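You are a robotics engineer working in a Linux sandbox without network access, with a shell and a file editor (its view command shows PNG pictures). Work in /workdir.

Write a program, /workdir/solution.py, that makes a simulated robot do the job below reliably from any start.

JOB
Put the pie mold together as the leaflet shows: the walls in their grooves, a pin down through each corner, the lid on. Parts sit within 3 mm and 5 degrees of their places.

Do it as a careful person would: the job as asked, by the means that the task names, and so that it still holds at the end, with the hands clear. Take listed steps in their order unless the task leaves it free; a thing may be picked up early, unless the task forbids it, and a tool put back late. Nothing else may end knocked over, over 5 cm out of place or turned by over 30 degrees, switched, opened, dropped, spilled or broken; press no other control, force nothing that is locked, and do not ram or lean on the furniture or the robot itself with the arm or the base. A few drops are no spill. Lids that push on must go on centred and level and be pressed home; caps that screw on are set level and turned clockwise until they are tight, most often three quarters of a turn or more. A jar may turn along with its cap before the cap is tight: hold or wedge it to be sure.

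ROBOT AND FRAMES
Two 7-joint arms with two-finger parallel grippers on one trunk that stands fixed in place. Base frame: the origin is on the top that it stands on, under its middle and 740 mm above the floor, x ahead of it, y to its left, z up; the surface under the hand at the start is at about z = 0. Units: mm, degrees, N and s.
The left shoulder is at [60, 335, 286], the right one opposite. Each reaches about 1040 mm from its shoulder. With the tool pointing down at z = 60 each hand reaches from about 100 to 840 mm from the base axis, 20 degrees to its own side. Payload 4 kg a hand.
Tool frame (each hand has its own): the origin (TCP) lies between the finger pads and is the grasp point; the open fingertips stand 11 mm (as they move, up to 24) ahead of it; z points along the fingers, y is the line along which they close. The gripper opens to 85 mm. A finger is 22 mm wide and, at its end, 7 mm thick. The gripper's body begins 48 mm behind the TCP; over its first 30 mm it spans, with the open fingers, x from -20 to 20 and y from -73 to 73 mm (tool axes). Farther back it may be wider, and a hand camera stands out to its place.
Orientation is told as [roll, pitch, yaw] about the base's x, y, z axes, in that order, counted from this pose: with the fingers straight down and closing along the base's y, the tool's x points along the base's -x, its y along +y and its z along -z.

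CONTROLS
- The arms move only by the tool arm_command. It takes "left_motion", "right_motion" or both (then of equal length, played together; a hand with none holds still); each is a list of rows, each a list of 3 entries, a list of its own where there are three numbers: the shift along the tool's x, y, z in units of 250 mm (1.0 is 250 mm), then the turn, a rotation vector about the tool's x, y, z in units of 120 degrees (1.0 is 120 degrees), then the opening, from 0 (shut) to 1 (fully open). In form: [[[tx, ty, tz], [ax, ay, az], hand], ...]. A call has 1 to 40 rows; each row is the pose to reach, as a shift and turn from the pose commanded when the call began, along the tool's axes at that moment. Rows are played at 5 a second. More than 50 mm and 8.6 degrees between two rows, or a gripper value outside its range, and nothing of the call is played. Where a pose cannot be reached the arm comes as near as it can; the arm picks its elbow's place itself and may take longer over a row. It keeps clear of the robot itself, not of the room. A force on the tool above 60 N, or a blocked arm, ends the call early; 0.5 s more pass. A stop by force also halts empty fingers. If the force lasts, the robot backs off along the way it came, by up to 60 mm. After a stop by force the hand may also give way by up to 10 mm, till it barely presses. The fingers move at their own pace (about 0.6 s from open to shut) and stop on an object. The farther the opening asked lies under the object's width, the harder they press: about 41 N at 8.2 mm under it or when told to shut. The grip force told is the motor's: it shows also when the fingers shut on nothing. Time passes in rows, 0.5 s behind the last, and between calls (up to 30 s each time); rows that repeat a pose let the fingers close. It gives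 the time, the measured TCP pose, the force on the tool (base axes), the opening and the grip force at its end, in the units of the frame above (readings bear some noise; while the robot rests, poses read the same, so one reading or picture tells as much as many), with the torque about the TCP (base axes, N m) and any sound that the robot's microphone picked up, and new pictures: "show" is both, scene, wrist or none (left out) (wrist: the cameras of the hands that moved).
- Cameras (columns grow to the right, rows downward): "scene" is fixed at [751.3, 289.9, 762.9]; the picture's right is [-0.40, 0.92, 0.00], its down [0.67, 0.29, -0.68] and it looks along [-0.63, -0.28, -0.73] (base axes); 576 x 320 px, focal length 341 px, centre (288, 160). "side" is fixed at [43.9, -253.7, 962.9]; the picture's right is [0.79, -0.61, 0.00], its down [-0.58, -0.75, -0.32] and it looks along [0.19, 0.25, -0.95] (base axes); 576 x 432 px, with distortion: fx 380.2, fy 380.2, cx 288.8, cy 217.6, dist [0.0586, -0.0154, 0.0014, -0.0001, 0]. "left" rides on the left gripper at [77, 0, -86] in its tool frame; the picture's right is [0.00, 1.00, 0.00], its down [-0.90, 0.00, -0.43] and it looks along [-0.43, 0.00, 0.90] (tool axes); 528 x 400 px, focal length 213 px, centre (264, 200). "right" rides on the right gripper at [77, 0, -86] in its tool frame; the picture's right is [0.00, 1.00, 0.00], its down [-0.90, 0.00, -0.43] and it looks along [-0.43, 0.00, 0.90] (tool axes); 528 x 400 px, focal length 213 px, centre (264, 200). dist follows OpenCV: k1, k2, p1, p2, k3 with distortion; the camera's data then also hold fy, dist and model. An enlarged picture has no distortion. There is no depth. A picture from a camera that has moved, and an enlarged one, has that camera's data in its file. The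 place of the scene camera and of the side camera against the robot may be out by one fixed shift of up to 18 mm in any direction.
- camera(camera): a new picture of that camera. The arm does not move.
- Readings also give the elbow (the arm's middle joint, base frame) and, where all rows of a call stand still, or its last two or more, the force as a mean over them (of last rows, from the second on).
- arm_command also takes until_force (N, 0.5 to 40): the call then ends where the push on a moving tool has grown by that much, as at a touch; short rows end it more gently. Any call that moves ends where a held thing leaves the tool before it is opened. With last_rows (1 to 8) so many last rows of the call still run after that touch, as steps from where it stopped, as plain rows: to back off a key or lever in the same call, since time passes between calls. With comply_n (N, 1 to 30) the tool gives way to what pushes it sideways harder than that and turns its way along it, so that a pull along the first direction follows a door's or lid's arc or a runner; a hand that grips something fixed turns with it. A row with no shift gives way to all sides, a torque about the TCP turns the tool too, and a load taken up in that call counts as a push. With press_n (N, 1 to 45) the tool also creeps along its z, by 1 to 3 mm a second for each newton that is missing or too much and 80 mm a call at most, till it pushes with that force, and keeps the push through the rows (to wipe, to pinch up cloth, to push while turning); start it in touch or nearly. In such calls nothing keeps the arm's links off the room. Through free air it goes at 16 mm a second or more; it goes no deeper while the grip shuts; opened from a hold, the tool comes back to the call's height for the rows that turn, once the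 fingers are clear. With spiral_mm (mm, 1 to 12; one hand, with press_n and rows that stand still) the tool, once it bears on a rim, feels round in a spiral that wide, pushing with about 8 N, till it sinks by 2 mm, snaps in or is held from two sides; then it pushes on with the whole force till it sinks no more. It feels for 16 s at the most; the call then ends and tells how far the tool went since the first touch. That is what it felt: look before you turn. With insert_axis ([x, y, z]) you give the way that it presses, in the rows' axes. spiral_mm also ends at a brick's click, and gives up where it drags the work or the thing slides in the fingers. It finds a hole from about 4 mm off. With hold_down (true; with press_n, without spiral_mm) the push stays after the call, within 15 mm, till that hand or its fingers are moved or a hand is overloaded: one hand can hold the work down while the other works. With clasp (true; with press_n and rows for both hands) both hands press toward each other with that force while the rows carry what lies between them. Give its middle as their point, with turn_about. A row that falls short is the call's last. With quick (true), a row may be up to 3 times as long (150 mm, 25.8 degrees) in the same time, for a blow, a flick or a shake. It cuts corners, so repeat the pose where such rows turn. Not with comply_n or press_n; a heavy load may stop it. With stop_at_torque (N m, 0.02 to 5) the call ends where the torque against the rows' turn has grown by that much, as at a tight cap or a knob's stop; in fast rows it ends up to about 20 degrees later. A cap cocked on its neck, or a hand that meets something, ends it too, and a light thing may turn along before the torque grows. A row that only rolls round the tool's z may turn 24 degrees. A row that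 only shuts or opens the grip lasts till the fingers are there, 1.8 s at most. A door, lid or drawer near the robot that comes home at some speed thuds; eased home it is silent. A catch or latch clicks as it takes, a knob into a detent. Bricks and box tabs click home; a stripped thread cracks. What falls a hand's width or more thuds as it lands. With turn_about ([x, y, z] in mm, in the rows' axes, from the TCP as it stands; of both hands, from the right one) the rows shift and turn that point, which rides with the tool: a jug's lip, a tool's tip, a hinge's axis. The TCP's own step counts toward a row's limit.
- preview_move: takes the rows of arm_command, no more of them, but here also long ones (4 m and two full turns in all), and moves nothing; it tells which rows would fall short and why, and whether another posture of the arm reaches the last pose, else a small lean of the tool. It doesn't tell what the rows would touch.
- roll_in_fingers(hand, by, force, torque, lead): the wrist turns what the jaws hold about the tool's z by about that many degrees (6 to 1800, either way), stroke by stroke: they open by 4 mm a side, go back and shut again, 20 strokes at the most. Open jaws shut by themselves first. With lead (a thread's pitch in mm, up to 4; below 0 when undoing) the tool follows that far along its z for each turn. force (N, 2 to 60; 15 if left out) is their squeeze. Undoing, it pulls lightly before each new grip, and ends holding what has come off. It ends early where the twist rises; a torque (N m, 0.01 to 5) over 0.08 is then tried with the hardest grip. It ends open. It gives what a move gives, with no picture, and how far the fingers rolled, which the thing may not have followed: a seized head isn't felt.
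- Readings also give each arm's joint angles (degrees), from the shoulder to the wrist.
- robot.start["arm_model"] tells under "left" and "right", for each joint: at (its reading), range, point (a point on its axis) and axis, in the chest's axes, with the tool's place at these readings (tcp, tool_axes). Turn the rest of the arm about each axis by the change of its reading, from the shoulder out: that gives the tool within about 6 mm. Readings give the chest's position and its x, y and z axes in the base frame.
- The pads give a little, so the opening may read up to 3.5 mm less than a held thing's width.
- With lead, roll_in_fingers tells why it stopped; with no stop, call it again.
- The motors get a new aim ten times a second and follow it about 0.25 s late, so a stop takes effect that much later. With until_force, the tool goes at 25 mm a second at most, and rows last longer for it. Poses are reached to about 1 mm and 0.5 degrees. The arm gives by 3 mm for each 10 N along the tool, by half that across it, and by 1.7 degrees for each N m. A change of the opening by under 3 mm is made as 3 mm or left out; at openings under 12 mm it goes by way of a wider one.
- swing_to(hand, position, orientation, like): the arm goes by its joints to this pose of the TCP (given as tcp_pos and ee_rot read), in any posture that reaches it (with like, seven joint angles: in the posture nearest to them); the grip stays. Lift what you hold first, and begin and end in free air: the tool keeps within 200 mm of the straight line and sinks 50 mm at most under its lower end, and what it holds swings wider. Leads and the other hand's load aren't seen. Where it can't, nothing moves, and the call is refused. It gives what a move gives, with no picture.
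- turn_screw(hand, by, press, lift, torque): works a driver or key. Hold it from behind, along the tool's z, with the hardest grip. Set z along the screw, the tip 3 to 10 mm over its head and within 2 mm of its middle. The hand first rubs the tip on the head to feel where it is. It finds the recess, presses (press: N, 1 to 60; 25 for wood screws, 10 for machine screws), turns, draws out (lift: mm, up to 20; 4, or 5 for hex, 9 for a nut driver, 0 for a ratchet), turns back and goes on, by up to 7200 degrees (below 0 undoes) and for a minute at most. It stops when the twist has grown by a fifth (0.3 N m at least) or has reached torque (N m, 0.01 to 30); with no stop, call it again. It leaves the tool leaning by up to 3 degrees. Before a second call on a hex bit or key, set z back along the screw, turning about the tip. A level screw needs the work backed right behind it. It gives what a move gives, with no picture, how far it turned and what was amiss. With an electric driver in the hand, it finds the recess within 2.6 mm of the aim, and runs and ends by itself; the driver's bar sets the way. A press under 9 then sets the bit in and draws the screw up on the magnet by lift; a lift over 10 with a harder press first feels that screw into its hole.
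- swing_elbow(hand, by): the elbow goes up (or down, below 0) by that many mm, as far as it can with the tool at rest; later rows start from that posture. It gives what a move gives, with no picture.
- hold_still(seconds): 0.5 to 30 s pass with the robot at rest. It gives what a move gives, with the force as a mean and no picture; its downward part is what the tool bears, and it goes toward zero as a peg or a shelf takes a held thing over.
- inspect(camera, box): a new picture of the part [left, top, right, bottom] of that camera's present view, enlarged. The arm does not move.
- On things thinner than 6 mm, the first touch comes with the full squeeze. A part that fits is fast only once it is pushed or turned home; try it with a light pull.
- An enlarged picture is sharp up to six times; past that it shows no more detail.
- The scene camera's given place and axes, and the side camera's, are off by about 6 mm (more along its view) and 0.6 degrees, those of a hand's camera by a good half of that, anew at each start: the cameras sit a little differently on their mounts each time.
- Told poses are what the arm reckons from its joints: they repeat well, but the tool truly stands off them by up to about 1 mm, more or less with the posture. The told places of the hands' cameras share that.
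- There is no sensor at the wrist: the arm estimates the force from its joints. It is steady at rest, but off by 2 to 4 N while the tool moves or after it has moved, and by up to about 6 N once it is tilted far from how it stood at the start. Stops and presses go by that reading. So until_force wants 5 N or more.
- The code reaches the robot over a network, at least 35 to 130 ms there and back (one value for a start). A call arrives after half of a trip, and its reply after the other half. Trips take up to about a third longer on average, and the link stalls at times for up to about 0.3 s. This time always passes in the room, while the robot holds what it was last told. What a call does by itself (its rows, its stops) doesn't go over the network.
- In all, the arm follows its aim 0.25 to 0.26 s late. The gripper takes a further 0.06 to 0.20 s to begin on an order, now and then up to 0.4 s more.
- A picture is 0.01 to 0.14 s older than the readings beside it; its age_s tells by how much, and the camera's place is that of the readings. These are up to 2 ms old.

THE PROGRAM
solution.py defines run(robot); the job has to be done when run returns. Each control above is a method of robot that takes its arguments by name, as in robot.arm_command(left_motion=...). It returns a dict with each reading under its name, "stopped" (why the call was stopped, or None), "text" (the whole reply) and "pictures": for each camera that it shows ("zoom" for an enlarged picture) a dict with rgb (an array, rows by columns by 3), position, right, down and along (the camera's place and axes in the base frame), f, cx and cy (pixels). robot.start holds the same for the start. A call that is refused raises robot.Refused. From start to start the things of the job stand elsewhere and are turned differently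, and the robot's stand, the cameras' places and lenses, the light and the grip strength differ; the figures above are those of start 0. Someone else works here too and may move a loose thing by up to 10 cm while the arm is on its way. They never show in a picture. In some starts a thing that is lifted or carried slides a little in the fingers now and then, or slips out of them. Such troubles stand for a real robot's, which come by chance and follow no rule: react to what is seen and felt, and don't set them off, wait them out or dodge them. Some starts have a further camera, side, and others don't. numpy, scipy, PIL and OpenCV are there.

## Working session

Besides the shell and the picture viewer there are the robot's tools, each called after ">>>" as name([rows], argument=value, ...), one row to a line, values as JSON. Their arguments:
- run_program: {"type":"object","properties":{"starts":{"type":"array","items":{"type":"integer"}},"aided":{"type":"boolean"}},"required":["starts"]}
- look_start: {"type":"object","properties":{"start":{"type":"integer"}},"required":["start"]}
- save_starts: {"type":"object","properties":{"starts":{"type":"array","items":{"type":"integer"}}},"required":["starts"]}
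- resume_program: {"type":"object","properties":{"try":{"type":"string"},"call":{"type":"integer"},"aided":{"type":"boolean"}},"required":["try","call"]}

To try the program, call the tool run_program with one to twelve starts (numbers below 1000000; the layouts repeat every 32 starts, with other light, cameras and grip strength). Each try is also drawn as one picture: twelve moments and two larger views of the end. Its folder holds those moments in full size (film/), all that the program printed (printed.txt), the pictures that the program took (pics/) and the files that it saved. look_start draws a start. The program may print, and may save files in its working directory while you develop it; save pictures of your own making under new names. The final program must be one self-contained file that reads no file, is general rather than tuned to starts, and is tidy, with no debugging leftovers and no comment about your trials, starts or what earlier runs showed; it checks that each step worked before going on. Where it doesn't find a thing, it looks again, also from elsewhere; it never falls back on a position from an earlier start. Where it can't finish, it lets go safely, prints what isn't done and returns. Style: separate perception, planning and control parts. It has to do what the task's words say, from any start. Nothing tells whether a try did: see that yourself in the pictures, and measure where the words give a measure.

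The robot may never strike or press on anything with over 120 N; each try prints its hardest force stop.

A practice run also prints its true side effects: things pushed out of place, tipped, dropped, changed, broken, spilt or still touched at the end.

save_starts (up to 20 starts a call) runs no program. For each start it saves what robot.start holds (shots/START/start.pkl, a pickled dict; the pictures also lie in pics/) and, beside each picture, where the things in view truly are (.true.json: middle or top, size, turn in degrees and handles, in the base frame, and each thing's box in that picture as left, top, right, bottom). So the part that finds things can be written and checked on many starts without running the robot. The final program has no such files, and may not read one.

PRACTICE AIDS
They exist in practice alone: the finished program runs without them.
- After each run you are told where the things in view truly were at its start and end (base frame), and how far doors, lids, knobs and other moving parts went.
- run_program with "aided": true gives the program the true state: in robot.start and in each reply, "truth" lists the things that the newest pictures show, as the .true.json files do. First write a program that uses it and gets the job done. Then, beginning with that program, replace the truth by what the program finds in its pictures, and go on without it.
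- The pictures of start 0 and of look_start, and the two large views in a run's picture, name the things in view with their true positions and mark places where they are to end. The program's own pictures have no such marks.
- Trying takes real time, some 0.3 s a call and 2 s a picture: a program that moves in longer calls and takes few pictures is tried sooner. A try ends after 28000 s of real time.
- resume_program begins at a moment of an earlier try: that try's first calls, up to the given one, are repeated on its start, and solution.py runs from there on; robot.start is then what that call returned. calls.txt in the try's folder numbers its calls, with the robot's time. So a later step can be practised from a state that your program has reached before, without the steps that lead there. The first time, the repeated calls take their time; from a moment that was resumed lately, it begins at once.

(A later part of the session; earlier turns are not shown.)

```bash
cd /workdir; cat src/30_vision.py src/40_search.py
```

```text
# ======================================================================================
# Perception: pictures, and fitting the shapes to their edges
# ======================================================================================

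DIRECTIONS = 12


def direction_bin(vectors, slack=0.0):
    return np.round(np.arctan2(vectors[..., 1], vectors[..., 0]) * (DIRECTIONS / np.pi) + slack).astype(int) % DIRECTIONS


class Shot:
    """One place of a camera, with the hand that blocks its view; all the pictures taken from there share it."""

    def __init__(self, place, hand=()):
        self.pose, self.hand = place, list(hand)


class View:
    """One picture with its edges."""

    def __init__(self, picture, shot):
        self.rgb, self.shot = picture["rgb"], shot
        self.focal, self.middle = picture["f"], np.array([picture["cx"], picture["cy"]]) - 0.5
        self.size = np.array(self.rgb.shape[1::-1])
        shade = self.shade()
        dx, dy = cv2.Scharr(shade, -1, 1, 0) / 32, cv2.Scharr(shade, -1, 0, 1) / 32
        # Edge energy with its direction as a doubled angle, so that the sign of the contrast drops out.
        energy = np.dstack([(dx * dx - dy * dy).mean(2), (2 * dx * dy).mean(2)])
        self.energy = cv2.GaussianBlur(energy, (0, 0), 0.5)
        self.grain = float(np.clip(np.percentile(np.linalg.norm(self.energy[::3, ::3], axis=2), 40) ** 0.5, 0.004, 0.016))

    def shade(self):
        """The colours on a scale on which brighter light only adds a constant."""
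        return cv2.GaussianBlur(np.log(self.rgb.astype(np.float32) + 14), (0, 0), 0.8)

    def edgels(self):
        """The pixels on edges, and the directions of these edges."""
        strength = np.sqrt(np.linalg.norm(self.energy, axis=2))
        angle = np.arctan2(self.energy[..., 1], self.energy[..., 0]) / 2
        normals = np.dstack([np.cos(angle), np.sin(angle)])
        pixels = np.dstack(np.meshgrid(*map(np.arange, self.size))).astype(np.float32)
        beside = np.maximum(*(cv2.remap(strength, pixels + side * normals, None, cv2.INTER_LINEAR) for side in (-1, 1)))
        ridge = (strength >= 0.97 * beside) & (strength > np.clip(6 * self.grain, 0.04, 0.06)) & self.contains(pixels)
        return pixels[ridge], normals[ridge][:, ::-1] * [-1, 1]

    def chamfer(self):
        """For each direction and pixel: how far away the nearest such edge is, in quarters of a pixel."""
        pixels, tangents = self.edgels
        maps = np.ones((DIRECTIONS, *self.size[::-1]), np.uint8)
        for slack in (-0.4, 0.4):
            maps[direction_bin(tangents, slack), pixels[:, 1].astype(int), pixels[:, 0].astype(int)] = 0
        return np.array([np.minimum(4 * cv2.distanceTransform(layer, cv2.DIST_L2, 3), 255) for layer in maps], np.uint8)

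    def brass(self):
        """The pixels that are far yellower than the wood."""
        shade = self.shade()
        yellow = (shade[..., 0] + shade[..., 1]) / 2 - shade[..., 2]
        mask = (yellow > max(np.percentile(yellow, 65), 0.25) + 0.33) & (shade[..., 0] - shade[..., 1] < 0.6 * yellow)
        return cv2.morphologyEx(mask.astype(np.uint8), cv2.MORPH_CLOSE, np.ones((3, 3))) > 0

    def grey(self):
        """The pixels that are much less red than the wood."""
        warmth = self.shade() @ [1, 0, -1]
        return warmth < np.percentile(warmth[::3, ::3], 80) - 0.14

    @staticmethod
    def told_pose(picture):
        axes = np.stack([picture["right"], picture["down"], picture["along"]], 1)
        return pose(picture["position"], Rotation.from_matrix(axes).as_matrix())

    @property
    def eye(self):
        return self.shot.pose[:3, 3]

    def project(self, points):
        """Pixels and depths of points in the base frame."""
        local = apply(inverse(self.shot.pose), points)
        depth = np.maximum(local[..., 2], 1e-3)
        return self.middle + self.focal * local[..., :2] / depth[..., None], depth

    def contains(self, pixels, margin=2):
        return ((pixels > margin) & (pixels < self.size - 1 - margin)).all(-1)

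    def rays(self, pixels):
        local = np.concatenate([(np.asarray(pixels) - self.middle) / self.focal, np.ones(np.shape(pixels)[:-1] + (1,))], -1)
        return local @ self.shot.pose[:3, :3].T

    def on_level(self, pixels, height):
        rays = self.rays(pixels)
        return self.eye + rays * ((height - self.eye[2]) / np.minimum(rays[..., 2:], -1e-3))

    def sees(self, points, others=()):
        """Which of the points are in the picture, and not behind the hand or the other bodies."""
        eye = self.eye
        pixels, depth = self.project(points)
        keep = self.contains(pixels) & (depth > 20)
        for other in [*others, *self.shot.hand]:
            if keep.any():
                lifted = points[keep] + 0.6 * unit(eye - points[keep])
                keep[keep] = ~other.hides(lifted, eye)
        return keep

    def may_see(self, body):
        pixel, depth = self.project(body.centre)
        return depth > 1 and self.contains(pixel, -1.5 * self.focal * body.shape.radius / depth)

    def outline(self, body, others=()):
        """The body's edges that show here: points, pixels, their normals, depths and weights."""
        points, along, contour = body.shape.outline(apply(inverse(body.pose), self.eye))
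        points, along = apply(body.pose, points), along @ body.pose[:3, :3].T
        keep = self.sees(points, [other for other in others if other is not body])
        points, along = points[keep], along[keep]
        pixels, depth = self.project(points)
        tangent = unit(self.project(points + 0.5 * along)[0] - pixels)
        return points, pixels, tangent[:, ::-1] * [-1, 1], depth, np.where(contour[keep], 1.0, 0.5)

    def edge_strength(self, pixels, normals):
        """How strong an edge runs through each pixel across its normal."""
        energy = cv2.remap(self.energy, pixels.astype(np.float32), None, cv2.INTER_LINEAR)
        doubled = np.stack([normals[..., 0] ** 2 - normals[..., 1] ** 2, 2 * normals[..., 0] * normals[..., 1]], -1)
        return np.sqrt(np.maximum((energy * doubled).sum(-1), 0))

    def edge_offsets(self, pixels, normals, spread):
        """For each pixel: where along its normal an edge lies, within about spread, and how surely."""
        steps = np.arange(-np.ceil(2.5 * spread.max()) - 1, np.ceil(2.5 * spread.max()) + 1.1, 0.67)
        line = (pixels[:, None] + steps[:, None] * normals[:, None]).astype(np.float32)
        tangent = (normals[:, None, ::-1] * [-1.5, 1.5]).astype(np.float32)
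        energy = sum(cv2.remap(self.energy, line + side * tangent, None, cv2.INTER_LINEAR) for side in (-1, 0, 1)) / 3
        doubled = np.stack([normals[:, 0] ** 2 - normals[:, 1] ** 2, 2 * normals[:, 0] * normals[:, 1]], 1)
        aligned = (energy * doubled[:, None]).sum(2)
        strength = np.sqrt(np.maximum(3 * aligned - 2 * np.linalg.norm(energy, axis=2), 0))
        before, here, after = strength[:, :-2], strength[:, 1:-1], strength[:, 2:]
        peak = (here > before) & (here >= after)
        offsets = steps[1:-1] + 0.335 * (before - after) / np.minimum(before - 2 * here + after, -1e-9) * peak
        weights = peak * here ** 3 / (here ** 3 + (2.5 * self.grain) ** 3) * np.exp(-0.5 * (offsets / spread[:, None]) ** 2)
        best = weights.argmax(1)
        rows = np.arange(len(best))
        share = weights ** 2
        return (share * offsets).sum(1) / (share.sum(1) + 1e-12), weights[rows, best]


class Body:
    """A shape at a pose."""

    def __init__(self, shape, place):
        self.shape, self.pose, self.match = shape, place, 0.0

    @property
    def centre(self):
        return apply(self.pose, self.shape.centre)

    def hides(self, points, eye):
        centre, rays = self.centre - eye, points - eye
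        share = np.clip(rays @ centre / (rays * rays).sum(1), 0, 1)
        hidden = np.linalg.norm(share[:, None] * rays - centre, axis=1) < self.shape.radius
        if hidden.any():
            back = inverse(self.pose)
            hidden[hidden] = self.shape.hides(apply(back, points[hidden]), apply(back, eye))
        return hidden

    @property
    def cloud(self):
        return apply(self.pose, self.shape.cloud)

    @property
    def corners(self):
        return apply(self.pose, list(itertools.product(*self.shape.bounds.T)))

    @property
    def lean(self):
        return angle_between(self.pose[:3, 2], Z)

    def clearance(self, points, enough=30.0):
        """How near the points come to the body (below 0 inside), up to enough."""
        points = apply(inverse(self.pose), points)
        points = points[((points > self.shape.bounds[0] - enough) & (points < self.shape.bounds[1] + enough)).all(1)]
        return min(self.shape.distance(points).min(), enough) if len(points) else enough


class Belief:
    """Where a body is thought to be, and by how much (mm, degrees) that may be off along a frame's axes."""

    def __init__(self, anchor, spreads, frame=None):
        frame = pose(anchor[:3, 3]) if frame is None else frame
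        self.anchor, self.pivot = anchor, frame[:3, 3]
        self.scatter = np.kron(np.eye(2), frame[:3, :3]) * np.asarray(spreads, float)

    def stiffness(self, point):
        """The inverse covariance of twists about the point."""
        root = np.linalg.inv(carry_over(self.pivot, point) @ self.scatter)
        return root.T @ root


def edge_evidence(view, body, others, reach, pivot):
    """Normal equations for a twist of the body about the pivot, from the edges within about reach (mm) of its outline."""
    points, pixels, normals, depth, weights = view.outline(body, others)
    if len(points) < 4:
        return np.zeros((6, 6)), np.zeros(6)
    scale = view.focal / depth
    spread = np.maximum(reach * scale, 0.9)
    offsets, sure = view.edge_offsets(pixels, normals, spread)
    slope = -(normals * (pixels - view.middle)).sum(1, keepdims=True) / view.focal
    push = scale[:, None] * np.hstack([normals, slope]) @ view.shot.pose[:3, :3].T
    jacobian = np.hstack([push, np.cross(points - pivot, push) * np.pi / 180])
    trust = weights * sure / (0.5 ** 2 + (0.35 * scale) ** 2 + (0.5 * spread) ** 2) / 4
    return (jacobian.T * trust) @ jacobian, jacobian.T @ (trust * offsets)


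def adjust(bodies, views, belief, reaches, others=(), trust_size=True):
    """Moves the bodies together until their outlines lie on the pictures' edges; the belief is about the first.

    Unless trust_size is set, how large a body looks tells nothing of its distance.
    """
    for reach in reaches:
        pivot = bodies[0].pose[:3, 3]
        matrix = belief.stiffness(pivot)
        vector = matrix @ twist_between(bodies[0].pose, belief.anchor)
        for view, body in itertools.product(views, bodies):
            if view.may_see(body):
                stiffness, pull = edge_evidence(view, body, others, reach, pivot)
                if not trust_size:
                    ray = np.concatenate([unit(belief.pivot - view.eye), np.zeros(3)])
                    share = stiffness @ ray / (ray @ stiffness @ ray + 0.01)
                    stiffness, pull = stiffness - np.outer(share, stiffness @ ray), pull - share * (ray @ pull)
                matrix, vector = matrix + stiffness, vector + pull
        step = np.linalg.solve(matrix + 0.05 / (0.5 + reach) * np.eye(6), vector)
        for body in bodies:
            body.pose = twisted_about(body.pose, step, pivot)
# ======================================================================================
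# Perception: searching the table for the parts
# ======================================================================================

RESTING_LEANS = {LID: (0,), LONG_WALL: (0, 95, -90), SHORT_WALL: (0, 95, -80)}
SURE_MATCH = 0.43


def resting(shape, axes, floor):
    """The pose with these axes that has the shape's middle over the origin and its lowest point on floor."""
    middle = axes @ shape.centre
    return pose([-middle[0], -middle[1], floor - (shape.skeleton @ axes[2]).min()], axes)


def stances(shape):
    """The ways in which a part may stand or lie on the table or a board."""
    if shape is LEAFLET:
        return [pose(3 * Z, turn(X, -30))]
    if shape not in NAMES:
        return [np.eye(4)]
    return [resting(shape, turn(X, lean), floor) for lean in RESTING_LEANS[shape] for floor in (0, BOARD_TOP)]


def odd_stances(shape):
    """The ways in which a dropped part may have come to rest against something, or on top of the mold."""
    tips = [turn(turn(Z, bearing) @ X, 28) for bearing in range(0, 180 if shape is LID else 360, 45)]
    faces = [turn(X, lean) for lean in RESTING_LEANS[shape]]
    return [resting(shape, tip @ face, BOARD_TOP) for face in faces for tip in tips] + [resting(shape, face, WALL_HEIGHT) for face in faces]


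def level_edges(shape, stance, count=64):
    """An even choice of the level edges that show from above."""
    eyes = [apply(inverse(stance), [x, y, 450.0]) for x in (-150, 150) for y in (-150, 150)]
    points, along, _ = (np.concatenate(column) for column in zip(*map(shape.outline, eyes)))
    points, along = apply(stance, points), along @ stance[:3, :3].T
    level = np.flatnonzero((np.abs(along[:, 2]) < 0.3) & (points[:, 2] < 100))
    picked = level[np.linspace(0, len(level) - 1, count).astype(int)]
    return points[picked], along[picked]


def unexplained_edges(view, bodies):
    """The view's edge pixels, and their directions, that belong to none of the bodies."""
    taken = np.zeros(view.size[::-1], np.uint8)
    for body in filter(view.may_see, bodies):
        _, pixels, normals, depth, _ = view.outline(body, bodies)
        reach = normals[:, ::-1] * [-0.6, 0.6] * (body.shape.spacing * view.focal / depth)[:, None]
        cv2.polylines(taken, np.stack([pixels - reach, pixels + reach], 1).round().astype(np.int32), False, 1, 3)
    pixels, tangents = view.edgels
    keep = taken[pixels[:, 1].astype(int), pixels[:, 0].astype(int)] == 0
    return pixels[keep], tangents[keep]


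class Relief:
    """How well the views agree that a level edge runs there, in percent, cell by cell over a piece of the table."""

    CELL, STOREY = 3.0, 6.0

    def __init__(self, views, region, known):
        self.low, self.known = np.asarray(region[0], float), known
        self.size = np.ceil((region[1] - self.low) / self.CELL).astype(int)
        self.shots = {}
        for view in views:
            self.shots.setdefault(view.shot, {})[view] = unexplained_edges(view, known)
        self.levels = {}

    def level(self, storey):
        if storey not in self.levels:
            height = storey * self.STOREY
            coarse = np.maximum(self.size // 6, 2)
            spots = np.dstack(np.meshgrid(*((np.arange(n) + 0.5) / n for n in coarse))) * self.size * self.CELL + self.low
            spots = np.insert(spots.reshape(-1, 2), 2, height, axis=1)
< truncated lines 305-368 >
...pread) ** 2)) @ weights[picked]
        total += share * weights[picked].sum()
    return found / total


def shake_into_place(bodies, views, belief, tolerances, others=(), samples=200):
    """A random search that moves the bodies together and narrows down on the best match. Gives that match."""
    random = np.random.default_rng(0)
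    cover, gone, pivot = belief.scatter @ belief.scatter.T, np.zeros(6), belief.pivot
    stiffness = belief.stiffness(pivot)
    for tolerance in tolerances:
        twists = random.multivariate_normal(np.zeros(6), cover, samples)
        twists[0] = 0
        match = edge_match(views, bodies, tolerance, others, pivot + gone[:3], twists)
        stray = (((gone + twists) @ stiffness) * (gone + twists)).sum(1)
        best = twists[np.argsort(0.002 * stray - match)[:samples // 10]]
        step = np.average(best, 0, weights=1 / (1 + np.arange(len(best))))
        for body in bodies:
            body.pose = twisted_about(body.pose, step, pivot + gone[:3])
        cover, gone = 0.3 * cover + 0.7 * np.cov(best.T) + 0.3 * np.outer(step, step), gone + step
    return match.max()


def camera_error(views, tool):
    """How the camera truly sits against the place told for it, from views of the open fingers."""
    told, spreads = views[0].shot.pose, np.array([3, 3, 6, 0.35, 0.35, 0.35])
    fits = [Body(OPEN_FINGERS, shifted(tool, depth * told[:3, 2])) for depth in (-7, 0, 7)]
    for fingers in fits:
        shake_into_place([fingers], views, Belief(tool, spreads, told), np.geomspace(3, 0.4, 10), samples=400)
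        adjust([fingers], views, Belief(tool, 3 * spreads, told), np.geomspace(0.6, 0.2, 8))
    best = max(fits, key=lambda fingers: edge_match(views, [fingers], 0.4)[0])
    return inverse(told) @ tool @ inverse(best.pose) @ told


def best_views(views, body, count, others=()):
    """The views that show the body largest, one from each shot."""
    def worth(view):
        points = apply(body.pose, body.shape.skeleton[::max(1, len(body.shape.skeleton) // 20)])
        return view.sees(points, others).mean() ** 2 * view.focal / np.linalg.norm(view.eye - body.centre)

    ranked = sorted(((worth(view), i) for i, view in enumerate(views) if view.may_see(body)), reverse=True)
    chosen = {}
    for value, index in ranked:
        if value > 0.15 * ranked[0][0]:
            chosen.setdefault(views[index].shot, views[index])
    return list(chosen.values())[:count]


def overlap(first, second):
    """Whether two bodies claim the same room."""
    if np.linalg.norm(first.centre - second.centre) > first.shape.radius + second.shape.radius:
        return False
    inside = np.abs(apply(inverse(second.pose) @ first.pose, first.shape.skeleton) - second.shape.centre)
    return (inside < (second.shape.bounds[1] - second.shape.bounds[0]) / 2 + 2).all(1).mean() > 0.3


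def distinct(bodies, count, rivals=1):
    """The first count of the bodies, with no more than rivals of them in the same room."""
    chosen = []
    for body in bodies:
        if len(chosen) < count and sum(overlap(body, other) for other in chosen) < rivals:
            chosen.append(body)
    return chosen


def before_leaflet(points, known):
    """Whether the points are neither a drawing on the leaflet nor beyond it, where the table ends."""
    return all((LEAFLET.distance(apply(inverse(other.pose), points)) < 5).mean() < 0.12
               and apply(inverse(level(other.pose)), points)[:, 1].max() < BACKDROP.bounds[0, 1]
               for other in known if other.shape is LEAFLET)


def plausible(body, known):
    """Whether the body rests on or near the table without cutting through it or the known bodies."""
    cloud = body.cloud
    cuts = [(other.shape.distance(apply(inverse(other.pose), cloud)) < min(-1.2, 2 - other.shape.spacing / 2)).mean()
            for other in known if other is not body and other.clearance(cloud) < 0]
    return -12 < cloud[:, 2].min() < 92 and sum(cuts) < 0.03 and before_leaflet(cloud, known)


def shows_grey(views, body, others):
    """The share of a body that looks grey. Upright steel mirrors the wood, so only what lies flat is judged."""
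    if body.shape not in (BASE, LID) and not (body.shape in WALLS and body.lean > 45):
        return 1.0
    points, shares = body.cloud[::11], []
    for view in best_views(views, body, 5, others):
        x, y = view.project(points[view.sees(points, others)])[0].round().astype(int).T
        shares += list(view.grey[y, x])
    return np.mean(shares) if shares else 0.0


def fit_load(load, pads, views, others, slides=()):
    """The load where views show it in the fingers. If slides are given, it may have slid down by one of them or tipped."""
    pin, spin, steady = load.shape is PIN, 3.0 if load.shape is LID else 0.2, len(slides) == 0
    across = unit(pads[:3, 1] * [1, 1, 0])
    upright = pose(pads[:3, 3], np.stack([np.cross(across, Z), across, Z], 1))

    def fit(slide, tip, along, down, pitch):
        body = Body(load.shape, twisted_about(load.pose, np.concatenate([-slide * Z, tip * across]), pads[:3, 3]))
        belief = Belief(body.pose, (0.1 if pin and not steady else along, 0.25, down, 0.3, 0.05 if pin else pitch, spin), upright)
        adjust([body], views, belief, [*np.geomspace(1.6, 0.3, 7), 0.3, 0.25, 0.25], others, trust_size=not pin)
        body.match = edge_match(views, [body], 0.35, others, count=300)[0]
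        return body

    if steady:
        return fit(0, 0, 1.5, 0.2, 0.3)
    held = fit(0, 0, 1.0, 0.7, 0.6)
    moved = [fit(slide, 0, 1.2, 6, 0.7) for slide in slides]
    moved += [fit(0, tip, 1.2, 2, 5) for tip in (-15, -10, -5, 5, 10, 15) if not pin]
    moved = [body for body in moved if (load.centre - body.centre)[2] < max(slides) + 3]
    best = max([held, *moved], key=lambda body: body.match)
    shift, swivel = np.linalg.norm(best.centre - held.centre), gap(best.pose, held.pose)[1]
    log("   load held %.2f" % held.match, "slid", [("%.2f" % b.match, "%.1f" % (b.centre - load.centre)[2]) for b in moved])  # DEV
    return best if shift > 2.5 or swivel > 2 or best.match > held.match + 0.04 else held


def fit_point(pin, pads, view):
    """Tips a held pin between the pads until its point lies where the view shows it."""
    axis, across = pin.pose[:3, 2], pads[:3, 1]
    across = across * np.sign(np.cross(across, axis) @ (view.eye - pin.centre))
    toward = np.cross(across, axis)
    point = pose(pin.pose[:3, 3], np.stack([toward, across, axis], 1))
    points, along = apply(point, PIN_POINT.edges[:, :3]), PIN_POINT.edges[:, 3:6] @ point[:3, :3].T
    normals = unit(view.project(points + 0.1 * along)[0] - view.project(points)[0])[:, ::-1] * [-1, 1]
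    twists = np.array([[0, 0, 0, *(tip * across + lean * toward)] for tip in np.arange(-10, 10, 0.1) for lean in np.arange(-1, 1.05, 0.1)])
    moved = (points - pads[:3, 3]) @ Rotation.from_rotvec(twists[:, 3:], degrees=True).as_matrix().transpose(0, 2, 1) + pads[:3, 3]
    strength = view.edge_strength(view.project(moved)[0], normals)
    sure = strength / (strength + 8 * view.grain)
    cone, right = PIN_POINT.edges[:, 0] > 0, PIN_POINT.edges[:, 1] > 0
    fits = np.prod([sure[:, chosen].mean(1) for chosen in (cone & right, cone & ~right, ~cone)], 0) ** (1 / 3)
    fits /= 1 + (np.linalg.norm(twists, axis=1) / 12) ** 2
    best = twists[fits.argmax()]
    log("   point %.1f %.1f %.2f" % (best[3:] @ across, best[3:] @ toward, fits.max()), "second %.2f" % fits[np.abs((twists - best)[:, 3:] @ across) > 1].max())  # DEV
    if fits.max() > 0.2:
        pin.pose = twisted_about(pin.pose, best, pads[:3, 3])


def fit_mouth(mouth, view, others):
    """Shifts the mouth of a bore, level with the table, onto its picture. Tells whether it shows there."""
    belief = Belief(mouth.pose, (1.7, 1.7, 0.01, 0.01, 0.01, 0.01))
    shake_into_place([mouth], [view], belief, (1.0, 0.6, 0.4, 0.3), others)
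    adjust([mouth], [view], belief, (0.4, 0.3, 0.2, 0.2), others)
    log("   bore", (mouth.pose - belief.anchor)[:2, 3].round(1), "%.2f" % edge_match([view], [mouth], 0.3, others)[0])  # DEV
    return edge_match([view], [mouth], 0.3, others)[0] > 0.35


def flipped(body):
    """The poses in which a wall fills the same room the other way round."""
    return [Body(body.shape, twisted_about(body.pose, np.concatenate([np.zeros(3), 180 * axis]), body.centre)) for axis in body.pose[:3, :3].T]


def rough_belief(body, wide=1.0):
    """How far a thing on the table may truly be from a rough pose."""
    across, spin = 3 * wide, 200 / body.shape.radius * wide
    if body.shape not in (*NAMES, LEAFLET):
        return Belief(level(body.pose), (across, across, 1.0, 0.25, 0.25, spin))
    if body.shape is PIN:
        head, sink = pose(apply(body.pose, PIN_HEAD_MIDDLE * Z)), body.pose[2, 3] - BOARD_TOP
        if body.lean < 30 and -15 < sink < 6:
            return Belief(shifted(body.pose, -sink * Z), (across, across, 0.1, 1.5, 1.5, 6), head)
        return Belief(body.pose, (across, across, across, 6, 6, 6), head)
    lean = {LEAFLET: 0.7, LID: 2.5 + min(body.lean, 20) / 4}.get(body.shape, 6.0) * wide
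    return Belief(body.pose, (across, across, across, lean, lean, spin), pose(body.centre))


def polish(body, views, others, belief=None, finest=1.0):
    """Fits a roughly placed body to the views and notes how well it matches."""
    belief = belief or rough_belief(body)
    views = best_views(views, body, 6, others) if len(views) > 4 else views
    shake_into_place([body], views, belief, np.geomspace(3.5, 1.3 * finest, 7), others)
    adjust([body], views, belief, finest * np.array([1.5, 1.2, 1, 1, 1]), others)
    body.match = edge_match(views, [body], 1.2 * finest, others)[0]
    return body


def right_way_round(body, views, others, finest=1.0):
    """The best fit of a wall among the ways round that it may be."""
    rivals = [polish(rival, views, others, finest=finest) for rival in flipped(body)] if body.shape in WALLS else []
    return max([body, *rivals], key=lambda rival: rival.match)


def search(shape, views, region, known, count=1, hints=(), phantoms=()):
    """Up to count bodies of this shape in the region, the likeliest first, leaving out the known ones.

    What looks like one of the phantoms, which a close look did not find, counts for less.
    """
    def worth(body):
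        doubts = sum(other.shape is shape and np.linalg.norm(other.centre - body.centre) < 8 for other in phantoms)
        return body.match * min(1, 0.3 + shows_grey(views, body, known)) - 0.1 * doubts

    def best(bodies, most, rivals=1):
        return distinct(sorted(bodies, key=worth, reverse=True), most, rivals)

    def fitted(guesses):
        guesses = [body for body in guesses if not any(overlap(body, other) for other in known)]
        for body in guesses:
            body.match = shake_into_place([body], best_views(views, body, 4, known), rough_belief(body), (3, 2), known, 120)
        guesses = [polish(body, views, known) for body in best(guesses, 3 + 3 * count, 2)]
        return [body for body in guesses if shape is LEAFLET or plausible(body, known)]

    if shape is PIN:
        fits = search_pins(views, region, known)
    else:
        relief = Relief(views, region, known)
        guesses = [body for stance in stances(shape) for body in relief.candidates(shape, stance, 12 if shape is LEAFLET else 2 + 2 * count)]
        fits = fitted(guesses + [Body(shape, hint.pose) for hint in hints if hint.shape is shape])
        if shape in NAMES and sum(worth(body) > SURE_MATCH for body in best(fits, count)) < count:
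            fits += fitted([body for stance in odd_stances(shape) for body in relief.candidates(shape, stance, 1 + count)])
    found = [right_way_round(body, views, known) for body in best(fits, count)]
    for body in found:
        body.match = worth(body)
    return found


def shows_brass(views, pin, others):
    """The share of the views in which the pin's head, where they can see it, looks like brass."""
    head = apply(pin.pose, [PIN_HEAD_MIDDLE * Z])
    shares = []
    for view in views:
        spots = head + 3.5 * np.array([X, -X, Y, -Y]) @ view.shot.pose[:3, :3].T
        x, y = view.project(spots[view.sees(spots, others)])[0].round().astype(int).T
        shares += list(view.brass[y, x])
    return np.mean(shares) if shares else 0.0


def brass_heads(views, region, known):
    """The middles of the pins' heads that at least two shots agree on, with their votes."""
    screens = [body for body in known if body.shape.bounds[1, 2] > 150]
    points = []
    for view in views:
        _, _, stats, middles = cv2.connectedComponentsWithStats(view.brass.astype(np.uint8))
        for area, middle in zip(stats[1:, cv2.CC_STAT_AREA], middles[1:]):
            line = np.array([view.on_level(middle, height) for height in range(4, 120, 2)])
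            size = area * (view.project(line[0])[1] / view.focal) ** 2
            if 50 < size < 1200 and view.sees(line[:1], screens)[0]:
                points.append(line)
    points = np.concatenate(points or [np.zeros((0, 3))])
    points = points[((points[:, :2] > region[0]) & (points[:, :2] < region[1])).all(1)]
    votes, voters = {}, {}
    for view in views:
        pixels, depth = view.project(points)
        seen = view.sees(points, screens + [body for body in known if body.shape in NAMES])
        x, y = np.clip(pixels.round(), 0, view.size - 1).astype(int).T
        inside = cv2.distanceTransform(view.brass.astype(np.uint8), cv2.DIST_L2, 3)[y, x] * depth / view.focal
        votes[view.shot] = np.maximum(votes.get(view.shot, 0), seen * np.sqrt(np.minimum(inside / 6, 1)))
        voters[view.shot] = np.maximum(voters.get(view.shot, 0), seen)
    support = sum(votes.values()) / (sum(voters.values()) + 1.0) * (sum(vote > 0 for vote in votes.values()) >= 2)
    heads = []
    while len(points) and support.max() > 0.35:
        best = support.argmax()
        near = np.linalg.norm(points - points[best], axis=1) < 28
        heads.append((points[near & (support > 0.9 * support[best])].mean(0), support[best]))
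        support[near] = 0
    return heads


def search_pins(views, region, known):
    """All pins in the region, standing or lying, the likeliest first, leaving out the known ones."""
    pins = []
    for head, support in brass_heads(views, region, known):
        stands = [np.eye(3)] if head[2] > 40 else [turn(Z, yaw) @ turn(Y, 85) for yaw in range(0, 360, 10)]
        guesses = [Body(PIN, pose(head - PIN_HEAD_MIDDLE * axes[:, 2], axes)) for axes in stands]
        if before_leaflet(head[None], known) and not any(other.shape is PIN and other.clearance(head[None]) < 3 for other in known):
            near = best_views(views, guesses[0], 6, known)
            pin = max(guesses, key=lambda guess: edge_match(near, [guess], 2.5, known)[0])
            polish(pin, views, [*known, Body(SOCKET, pin.pose)] if pin.lean < 30 else known, rough_belief(pin, 0.4))
            pin.match = support
            pins.append(pin)
    return pins
```

```bash
cd /workdir; sed -n 60,135p src/40_search.py; cat src/45_table.py src/50_arm.py
```

```text
        self.size = np.ceil((region[1] - self.low) / self.CELL).astype(int)
        self.shots = {}
        for view in views:
            self.shots.setdefault(view.shot, {})[view] = unexplained_edges(view, known)
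        self.levels = {}

    def level(self, storey):
        if storey not in self.levels:
            height = storey * self.STOREY
            coarse = np.maximum(self.size // 6, 2)
            spots = np.dstack(np.meshgrid(*((np.arange(n) + 0.5) / n for n in coarse))) * self.size * self.CELL + self.low
            spots = np.insert(spots.reshape(-1, 2), 2, height, axis=1)
            large = [body for body in self.known if body.shape.bounds[1, 2] > 150]
            votes, voters = np.zeros((DIRECTIONS, *self.size[::-1]), np.float32), np.float32(1)
            for edges in self.shots.values():
                seen = np.any([view.sees(spots, large) for view in edges], 0).reshape(coarse[::-1])
                if seen.any():
                    seen = cv2.resize(seen.astype(np.float32), tuple(self.size))
                    votes += self._laid_out(edges, height) * seen
                    voters = voters + seen
            self.levels[storey] = np.round(100 * votes / voters).astype(np.int8)
        return self.levels[storey]

    def _laid_out(self, edges, height):
        """The edges of one shot on a level, less what their clutter would match by chance."""
        layers = np.zeros((DIRECTIONS, *self.size[::-1]), np.float32)
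        for view, (pixels, tangents) in edges.items():
            points = view.on_level(pixels, height)[:, :2]
            along = view.on_level(pixels + tangents, height)[:, :2] - points
            cells = np.round((points - self.low) / self.CELL).astype(int)
            inside = ((cells >= 0) & (cells < self.size)).all(1)
            for slack in (-0.3, 0.3):
                layers[direction_bin(along[inside], slack), cells[inside, 1], cells[inside, 0]] = 1
        for layer in layers:
            layer[:] = np.minimum(2.2 * cv2.GaussianBlur(layer, (0, 0), 1.0), 1)
            layer -= 0.7 * cv2.blur(layer, (13, 13))
        return layers

    def candidates(self, shape, stance, count):
        """The bodies, in a stance shifted and turned on the table, that fit the edges best."""
        points, along = level_edges(shape, stance)
        pad = int(np.abs(points[:, :2]).max() * 1.5 / self.CELL) + 1
        storeys = np.round(points[:, 2] / self.STOREY).astype(int)
        padded = {s: np.pad(self.level(s), ((0, 0), (pad, pad), (pad, pad))) for s in set(storeys)}
        yaws = np.arange(0, 180 if shape in (BASE, LID) else 360, np.clip(400 / shape.radius, 2, 7.5))
        fits = np.zeros((len(yaws), *self.size[::-1]), np.int16)
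        for fit, yaw in zip(fits, yaws):
            axes = turn(Z, yaw)
            cells = np.round((points @ axes.T)[:, :2] / self.CELL).astype(int) + pad
            for storey, direction, (x, y) in zip(storeys, direction_bin(along @ axes.T), cells):
                fit += padded[storey][direction, y:y + self.size[1], x:x + self.size[0]]
        found = []
        for _ in range(count):
            index, y, x = np.unravel_index(fits.argmax(), fits.shape)
            found.append(Body(shape, pose([*(self.low + self.CELL * np.array([x, y])), 0], turn(Z, yaws[index])) @ stance))
            near = int(0.4 * shape.radius / self.CELL)
            fits[(index + np.arange(-4, 5)) % len(yaws), max(y - near, 0):y + near, max(x - near, 0):x + near] = 0
        return found


def edge_match(views, bodies, tolerance, others=(), pivot=np.zeros(3), twists=np.zeros((1, 6)), count=80):
    """How well the bodies' outlines lie on edges, after each of the twists about the pivot."""
    axes = Rotation.from_rotvec(twists[:, 3:], degrees=True).as_matrix()
    found, total = np.zeros(len(twists)), len(bodies[0].shape.edges) / 8
    for view, body in itertools.product(views, bodies):
        points, _, normals, depth, weights = view.outline(body, others)
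        if len(points) < 8:
            continue
        share = max(1.0, len(points) / count)
        picked = np.arange(0, len(points) - 0.5, share).astype(int)
        back = inverse(view.shot.pose)
        local = (points[picked] - pivot) @ (back[:3, :3] @ axes).transpose(0, 2, 1) + apply(back, pivot + twists[:, :3])[:, None]
        pixels = np.clip(np.round(view.middle + view.focal * local[..., :2] / local[..., 2:]), 0, view.size - 1).astype(int)
        away = view.chamfer[direction_bin(normals[picked, ::-1] * [1, -1]), pixels[..., 1], pixels[..., 0]] / 4
        spread = np.maximum(tolerance * view.focal / depth[picked], 1.0)
        found += share * (1 / (1 + (away / spread) ** 2)) @ weights[picked]
# ======================================================================================
# Perception: what is known of the things on the table
# ======================================================================================

TABLE_REGION = np.array([(-25.0, -500), (880, 620)])
LEAST_MATCH = {LEAFLET: 0.4, BASE: 0.3, LID: 0.45, LONG_WALL: 0.33, SHORT_WALL: 0.33, PIN: 0.43}
CLOSE_MATCH = {LID: 0.54, LONG_WALL: 0.38, SHORT_WALL: 0.38, PIN: 0.43}


class Table:
    """The mold's base, the parts that are in their places on it, the loose parts, and the obstacles."""

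    def __init__(self, arm_roots):
        self.fixtures = [Body(ARM_FOOT, pose(root)) for root in arm_roots] + [Body(TRUNK, np.eye(4))]
        self.leaflet, self.base, self.clutter = None, None, None
        self.sockets, self.loose, self.phantoms, self.placed = [], [], [], {}

    @property
    def mold(self):
        return [self.base, *self.placed.values()] if self.base else []

    @property
    def due(self):
        """The kind of part whose turn it is, or None once all are in place."""
        return next((place.shape for place in PLACES if place not in self.placed), None)

    def bodies(self, *left_out):
        stand = [self.leaflet, Body(EASEL, level(self.leaflet.pose))] if self.leaflet else []
        return [body for body in (*self.fixtures, *stand, *self.sockets, *self.mold, *self.loose) if body not in left_out]

    def obstacles(self, *left_out):
        """The bodies, and a screen behind the leaflet, where the table ends and furniture may stand."""
        return self.bodies(*left_out) + ([Body(BACKDROP, level(self.leaflet.pose))] if self.leaflet else [])

    def goal(self, place, spin=0.0):
        return self.base.pose @ place.pose @ pose(axes=turn(Z, spin))

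    def target(self, place, spin):
        """The goal with the base taken to be level: a lean that the pictures seem to show is an error of the fit."""
        return shifted(level(self.base.pose), self.base.pose[2, 3] * Z) @ inverse(self.base.pose) @ self.goal(place, spin)

    def nearest_goal(self, place, part):
        return min((self.goal(place, spin) for spin in place.turns), key=lambda goal: gap(goal, part.pose)[1])

    def mouth(self, place):
        """Where a pin enters the upper knuckle on its way to this place, given how the short wall truly stands."""
        wall = next(self.placed[earlier] for earlier in place.footing if earlier.shape is SHORT_WALL)
        tops = apply(wall.pose, SHORT_WALL.knuckle_top * [[1, 1, 1], [-1, 1, 1]])
        top = min(tops, key=lambda top: np.linalg.norm(top - self.goal(place)[:3, 3]))
        return Body(KNUCKLE_MOUTH, pose((*top[:2], GROOVE_FLOOR + SHORT_WALL.knuckle_top[2])))

    def open_places(self, shape):
        return [place for place in PLACES if place.shape is shape and place not in self.placed]

    def goals(self, shape):
        return [self.goal(place, spin) for place in self.open_places(shape) for spin in place.turns]

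    def missing(self, shape, held=()):
        return max(0, len(self.open_places(shape)) - sum(part.shape is shape for part in (*self.loose, *held)))

    def in_the_way(self):
        """The loose parts that lie where the mold is to grow."""
        return [part for part in self.loose if Body(MOLD_ROOM, self.base.pose).clearance(part.cloud) < 4]

    def pin_inside(self):
        """Whether a pin has fallen into the mold, where the fingers reach it only once the walls are off."""
        return any(part.shape is PIN and Body(CAVITY, self.base.pose).clearance(part.centre[None]) < 0 for part in self.loose)

    def roughness(self, part):
        """How much of the table under the part showed edges in the last survey; infinite where the table may have ended."""
        low, high = part.shape.bounds + [[-6], [6]]
        spread = np.stack(np.meshgrid(*(np.arange(a, b + 3, 4.0) for a, b in zip(low, high))), -1).reshape(-1, 3)
        x, y = np.round((apply(part.pose, spread)[:, :2] - TABLE_REGION[0]) / Relief.CELL).astype(int).T
        inside = min(x.min(), y.min()) >= 0 and x.max() < self.clutter.shape[1] and y.max() < self.clutter.shape[0]
        return self.clutter[y, x].mean() if inside else np.inf

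    def free_sockets(self):
        return [socket for socket in self.sockets if all(socket.clearance(part.cloud) > 0 for part in self.loose)]

    # ---------------------------------------------------------------------------- the mold

    def locate_mold(self, views, others=(), spread=1.0, finest=1.0):
        """Fits the base with all that is on it. Gives how well they match."""
        others = [*self.bodies(), *others]
        for place, part in self.placed.items():
            part.pose = self.nearest_goal(place, part)
        belief = rough_belief(self.base, spread)
        shake_into_place(self.mold, views, belief, np.geomspace(3.5 * spread, 1.2 * finest, 7), others)
        adjust(self.mold, views, belief, finest * np.array([1.5, 1.2, 1]), others)
        adjust([self.base], views, Belief(self.base.pose, (0.5, 0.5, 0.5, 0.1, 0.1, 0.3)), [finest] * 3, others)
        for part in self.placed.values():
            play = Belief(part.pose, (0.7, 0.7, 0.4, 0.7, 0.4, 0.4), part.pose)
            adjust([part], views, play, finest * np.array([1.5, 1.2, 1, 1, 1]), others)
        return edge_match(views, self.mold, 1.2 * finest, others)[0]

    def search_mold(self, views):
        """Looks all over the table for the base with what is on it."""
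        shape = assembly(self.placed) if self.placed else BASE
        found = search(shape, views, TABLE_REGION, self.bodies(*self.mold), hints=self.mold and [Body(shape, self.base.pose)])
        log("  search mold", [(body.match, body.centre) for body in found])  # DEV
        if found and found[0].match > LEAST_MATCH[BASE]:
            place = found[0].pose
            if self.base and gap(place, self.base.pose)[1] > 90:
                place = place @ pose(axes=turn(Z, 180))
            for part in self.placed.values():
                part.pose = place @ inverse(self.base.pose) @ part.pose
            self.base = Body(BASE, place)

    def sits_in(self, place, part):
        """Whether the part is where it belongs. Pins, and what later parts hold in place, are given more slack."""
        goal = Body(part.shape, self.nearest_goal(place, part))
        offset = part.centre - goal.centre
        rise = max(abs(offset[2]), 0 if part.shape is PIN else (part.corners - goal.corners)[:, 2].max())
        slack = 1.5 * (part.shape is PIN or any(place in later.footing for later in self.placed))
        log("  sits", descr(part), offset.round(1), round(rise, 1))  # DEV
        return np.linalg.norm(offset[:2]) < 3 + slack and rise < 2.6 + slack and part.lean < 8

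    def unseat(self):
        """Counts the placed parts that lack their footing as loose."""
        for place in PLACES:
            if place in self.placed and not all(earlier in self.placed for earlier in place.footing):
                self.loose.append(self.placed.pop(place))

    def adopt(self):
        """Counts the loose parts that turn out to sit in their places as placed; but none while a pin lies inside."""
        if self.pin_inside():
            self.loose += self.placed.values()
            self.placed = {}
            return
        for place, part in itertools.product(PLACES, list(self.loose)):
            free = place not in self.placed and all(earlier in self.placed for earlier in place.footing)
            near = part.shape is place.shape and gap(self.nearest_goal(place, part), part.pose)[0] < 8
            if free and near and part.match > SURE_MATCH and self.sits_in(place, part):
                self.placed[place] = part
                self.loose.remove(part)

    def check_mold(self, views):
        """Fits each placed part on its own. Gives the places that are in doubt.

        Each shot is first brought into line with the mold, so that the arm's own errors drop out.
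        """
        shots = {}
        for view in views:
            shots.setdefault(view.shot, []).append(view)
        for shot, own in shots.items():
            before = self.base.pose
            self.locate_mold(own, spread=0.6, finest=0.7)
            for earlier in itertools.takewhile(lambda other: other is not shot, shots):
                earlier.pose = self.base.pose @ inverse(before) @ earlier.pose
        for place, part in self.placed.items():
            goal = Body(part.shape, self.nearest_goal(place, part))
            polish(part, views, self.bodies(), Belief(goal.pose, (1.5, 1.5, 2.5, 2, 2, 1), pose(goal.centre)), 0.7)
            if part.shape is PIN:
                part.match = min(part.match, shows_brass(views, part, self.bodies(part)))
        return [place for place, part in self.placed.items() if not self.sits_in(place, part) or part.match < CLOSE_MATCH[part.shape]]

    # ---------------------------------------------------------------------------- the loose parts

    def find_leaflet(self, views):
        found = search(LEAFLET, views, TABLE_REGION, self.bodies())
        self.leaflet = found[0] if found and found[0].match > LEAST_MATCH[LEAFLET] else None

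    def take_stock(self, views, held):
        """Finds the loose parts anew in views of the whole table."""
        hints, self.loose = self.loose + [Body(LID, self.goal(PLACES[-1]))] if self.base else [], []
        for shape in (LID, PIN, LONG_WALL, SHORT_WALL):
            if self.missing(shape, held):
                found = search(shape, views, TABLE_REGION, self.bodies(), self.missing(shape, held), hints, self.phantoms)
                log("  find", [descr(body) for body in found])  # DEV
                self.loose += [body for body in found if body.match > LEAST_MATCH[shape]]
            for pin in self.loose if shape is PIN else ():
                in_socket = pin.shape is PIN and pin.lean < 10 and abs(pin.pose[2, 3] - BOARD_TOP) < 3
                if in_socket and all(socket.clearance(pin.cloud) > 0 for socket in self.sockets):
                    self.sockets.append(Body(SOCKET, pose(apply(pin.pose, SOCKET_DEPTH * Z) - SOCKET_DEPTH * Z)))
        edges = Relief(views, TABLE_REGION, self.bodies()).level(1).max(0) > 20
        things = (np.vstack([body.corners[:, :2] for body in self.bodies()]) - TABLE_REGION[0]) / Relief.CELL
        between = cv2.fillConvexPoly(np.zeros(edges.shape, np.uint8), cv2.convexHull(things.astype(np.int32)), 1)
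        self.clutter = np.where(between, edges, np.inf)

    def refresh(self, part, views, finest=0.7):
        """Fits a loose part to close views. Tells whether it is still there."""
        others = self.bodies(part)
        best = right_way_round(polish(Body(part.shape, part.pose), views, others, finest=finest), views, others, finest)
        if part.shape is PIN:
            best.match = shows_brass(views, best, others)
        log("  refresh", descr(best))  # DEV
        snap("refresh", views, [best], others)  # DEV
        if best.match > CLOSE_MATCH[part.shape]:
            part.pose, part.match = best.pose, best.match
        return best.match > CLOSE_MATCH[part.shape]

    def dismiss(self, part):
        """Notes that a loose part is not where it seemed."""
        self.loose.remove(part)
        self.phantoms.append(part)
# ======================================================================================
# Planning: the arms' kinematics
# ======================================================================================

class Chain:
    """One arm's joints."""

    def __init__(self, model, chest):
        self.at, self.limits = np.array(model["at"]), np.array(model["range"])
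        self.points = apply(chest, model["point"])
        self.axes = unit(np.array(model["axis"]) @ chest[:3, :3].T)
        self.tool = chest @ pose(model["tcp"], Rotation.from_matrix(np.array(model["tool_axes"]).T).as_matrix())
        self.root = self.points[0] * [1, 1, 0]

    def forward(self, joints):
        """For rows of joint angles: the tool's place and axes, and each joint's point and axis."""
        axes, shift = np.tile(np.eye(3), (len(joints), 1, 1)), np.zeros((len(joints), 3))
        points, directions = [], []
        for point, axis, angle in zip(self.points, self.axes, np.radians(joints - self.at).T):
            points.append(axes @ point + shift)
            directions.append(axes @ axis)
            cross = cross_matrix(axis)
            axes = axes @ (np.eye(3) + np.sin(angle)[:, None, None] * cross + (1 - np.cos(angle))[:, None, None] * (cross @ cross))
            shift = points[-1] - axes @ point
        return axes @ self.tool[:3, 3] + shift, axes @ self.tool[:3, :3], np.stack(points, 1), np.stack(directions, 1)

    def solve(self, targets, joints, rounds=25):
        """Joint angles that reach each target from a first guess each, and whether they do."""
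        targets, joints = np.asarray(targets), np.array(joints, float)
        for _ in range(rounds):
            place, axes, points, directions = self.forward(joints)
            spin = Rotation.from_matrix(targets[:, :3, :3] @ axes.transpose(0, 2, 1)).as_rotvec()
            error = np.hstack([(targets[:, :3, 3] - place) / 300, spin])
            jacobian = np.concatenate([np.cross(directions, place[:, None] - points) / 300, directions], 2)
            square = jacobian.transpose(0, 2, 1) @ jacobian + 0.002 * np.eye(6)
            step = np.degrees(jacobian @ np.linalg.solve(square, error[..., None]))[..., 0]
            joints += step / np.maximum(1, np.abs(step).max(1, keepdims=True) / 30)
        return joints, np.abs(error).max(1) < 0.003

    def strain(self, joints):
        """How awkward postures are; infinite outside the joints' ranges."""
        margin = np.minimum(joints - self.limits[:, 0], self.limits[:, 1] - joints)
        cost = (np.maximum(0, 1 - margin / [30, 20, 30, 12, 30, 15, 50]) ** 2).sum(-1) * 3
        cost += (joints[..., 0] / 150) ** 2 + (joints[..., 2] / 90) ** 2 + (joints[..., 4] / 120) ** 2
        cost += np.maximum(0, 1 - np.abs(joints[..., 5]) / 25) + np.maximum(0, 1 - joints[..., 3] / 40)
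        return np.where(margin.min(-1) > 2, cost, np.inf)

    def postures(self, targets):
        """For each target the posture with the elbow up, and its strain; infinite where the arm would cross the trunk."""
        targets = np.asarray(targets)
        reaches = (targets[:, :3, 3] - WRIST_BACK * targets[:, :3, 2] - self.root) * [1, 1, 0]
        seeds = np.tile([0.0, 25, 0, 90, 0, 65, 0], (len(targets), 1))
        seeds[:, 0] = np.degrees(np.arctan2(reaches[:, 1], reaches[:, 0])) * self.axes[0, 2]
        roll = np.einsum("ni,nij->nj", targets[:, :3, 0], self.forward(seeds)[1])
        seeds[:, 6] = np.degrees(np.arctan2(roll[:, 1], roll[:, 0])) * np.sign(self.axes[6] @ self.tool[:3, 2])
        joints, reached = self.solve(targets, seeds)
        joints = (joints + 180) % 360 - 180
        share = np.clip(-(reaches @ self.root) / (reaches ** 2).sum(1), 0, 1)
        past_trunk = np.linalg.norm(self.root + share[:, None] * reaches, axis=1) > 85
        return joints, np.where(reached & past_trunk, self.strain(joints), np.inf)

    def poses(self, joints):
        return [pose(place, axes) for place, axes in zip(*self.forward(np.atleast_2d(joints))[:2])]
```

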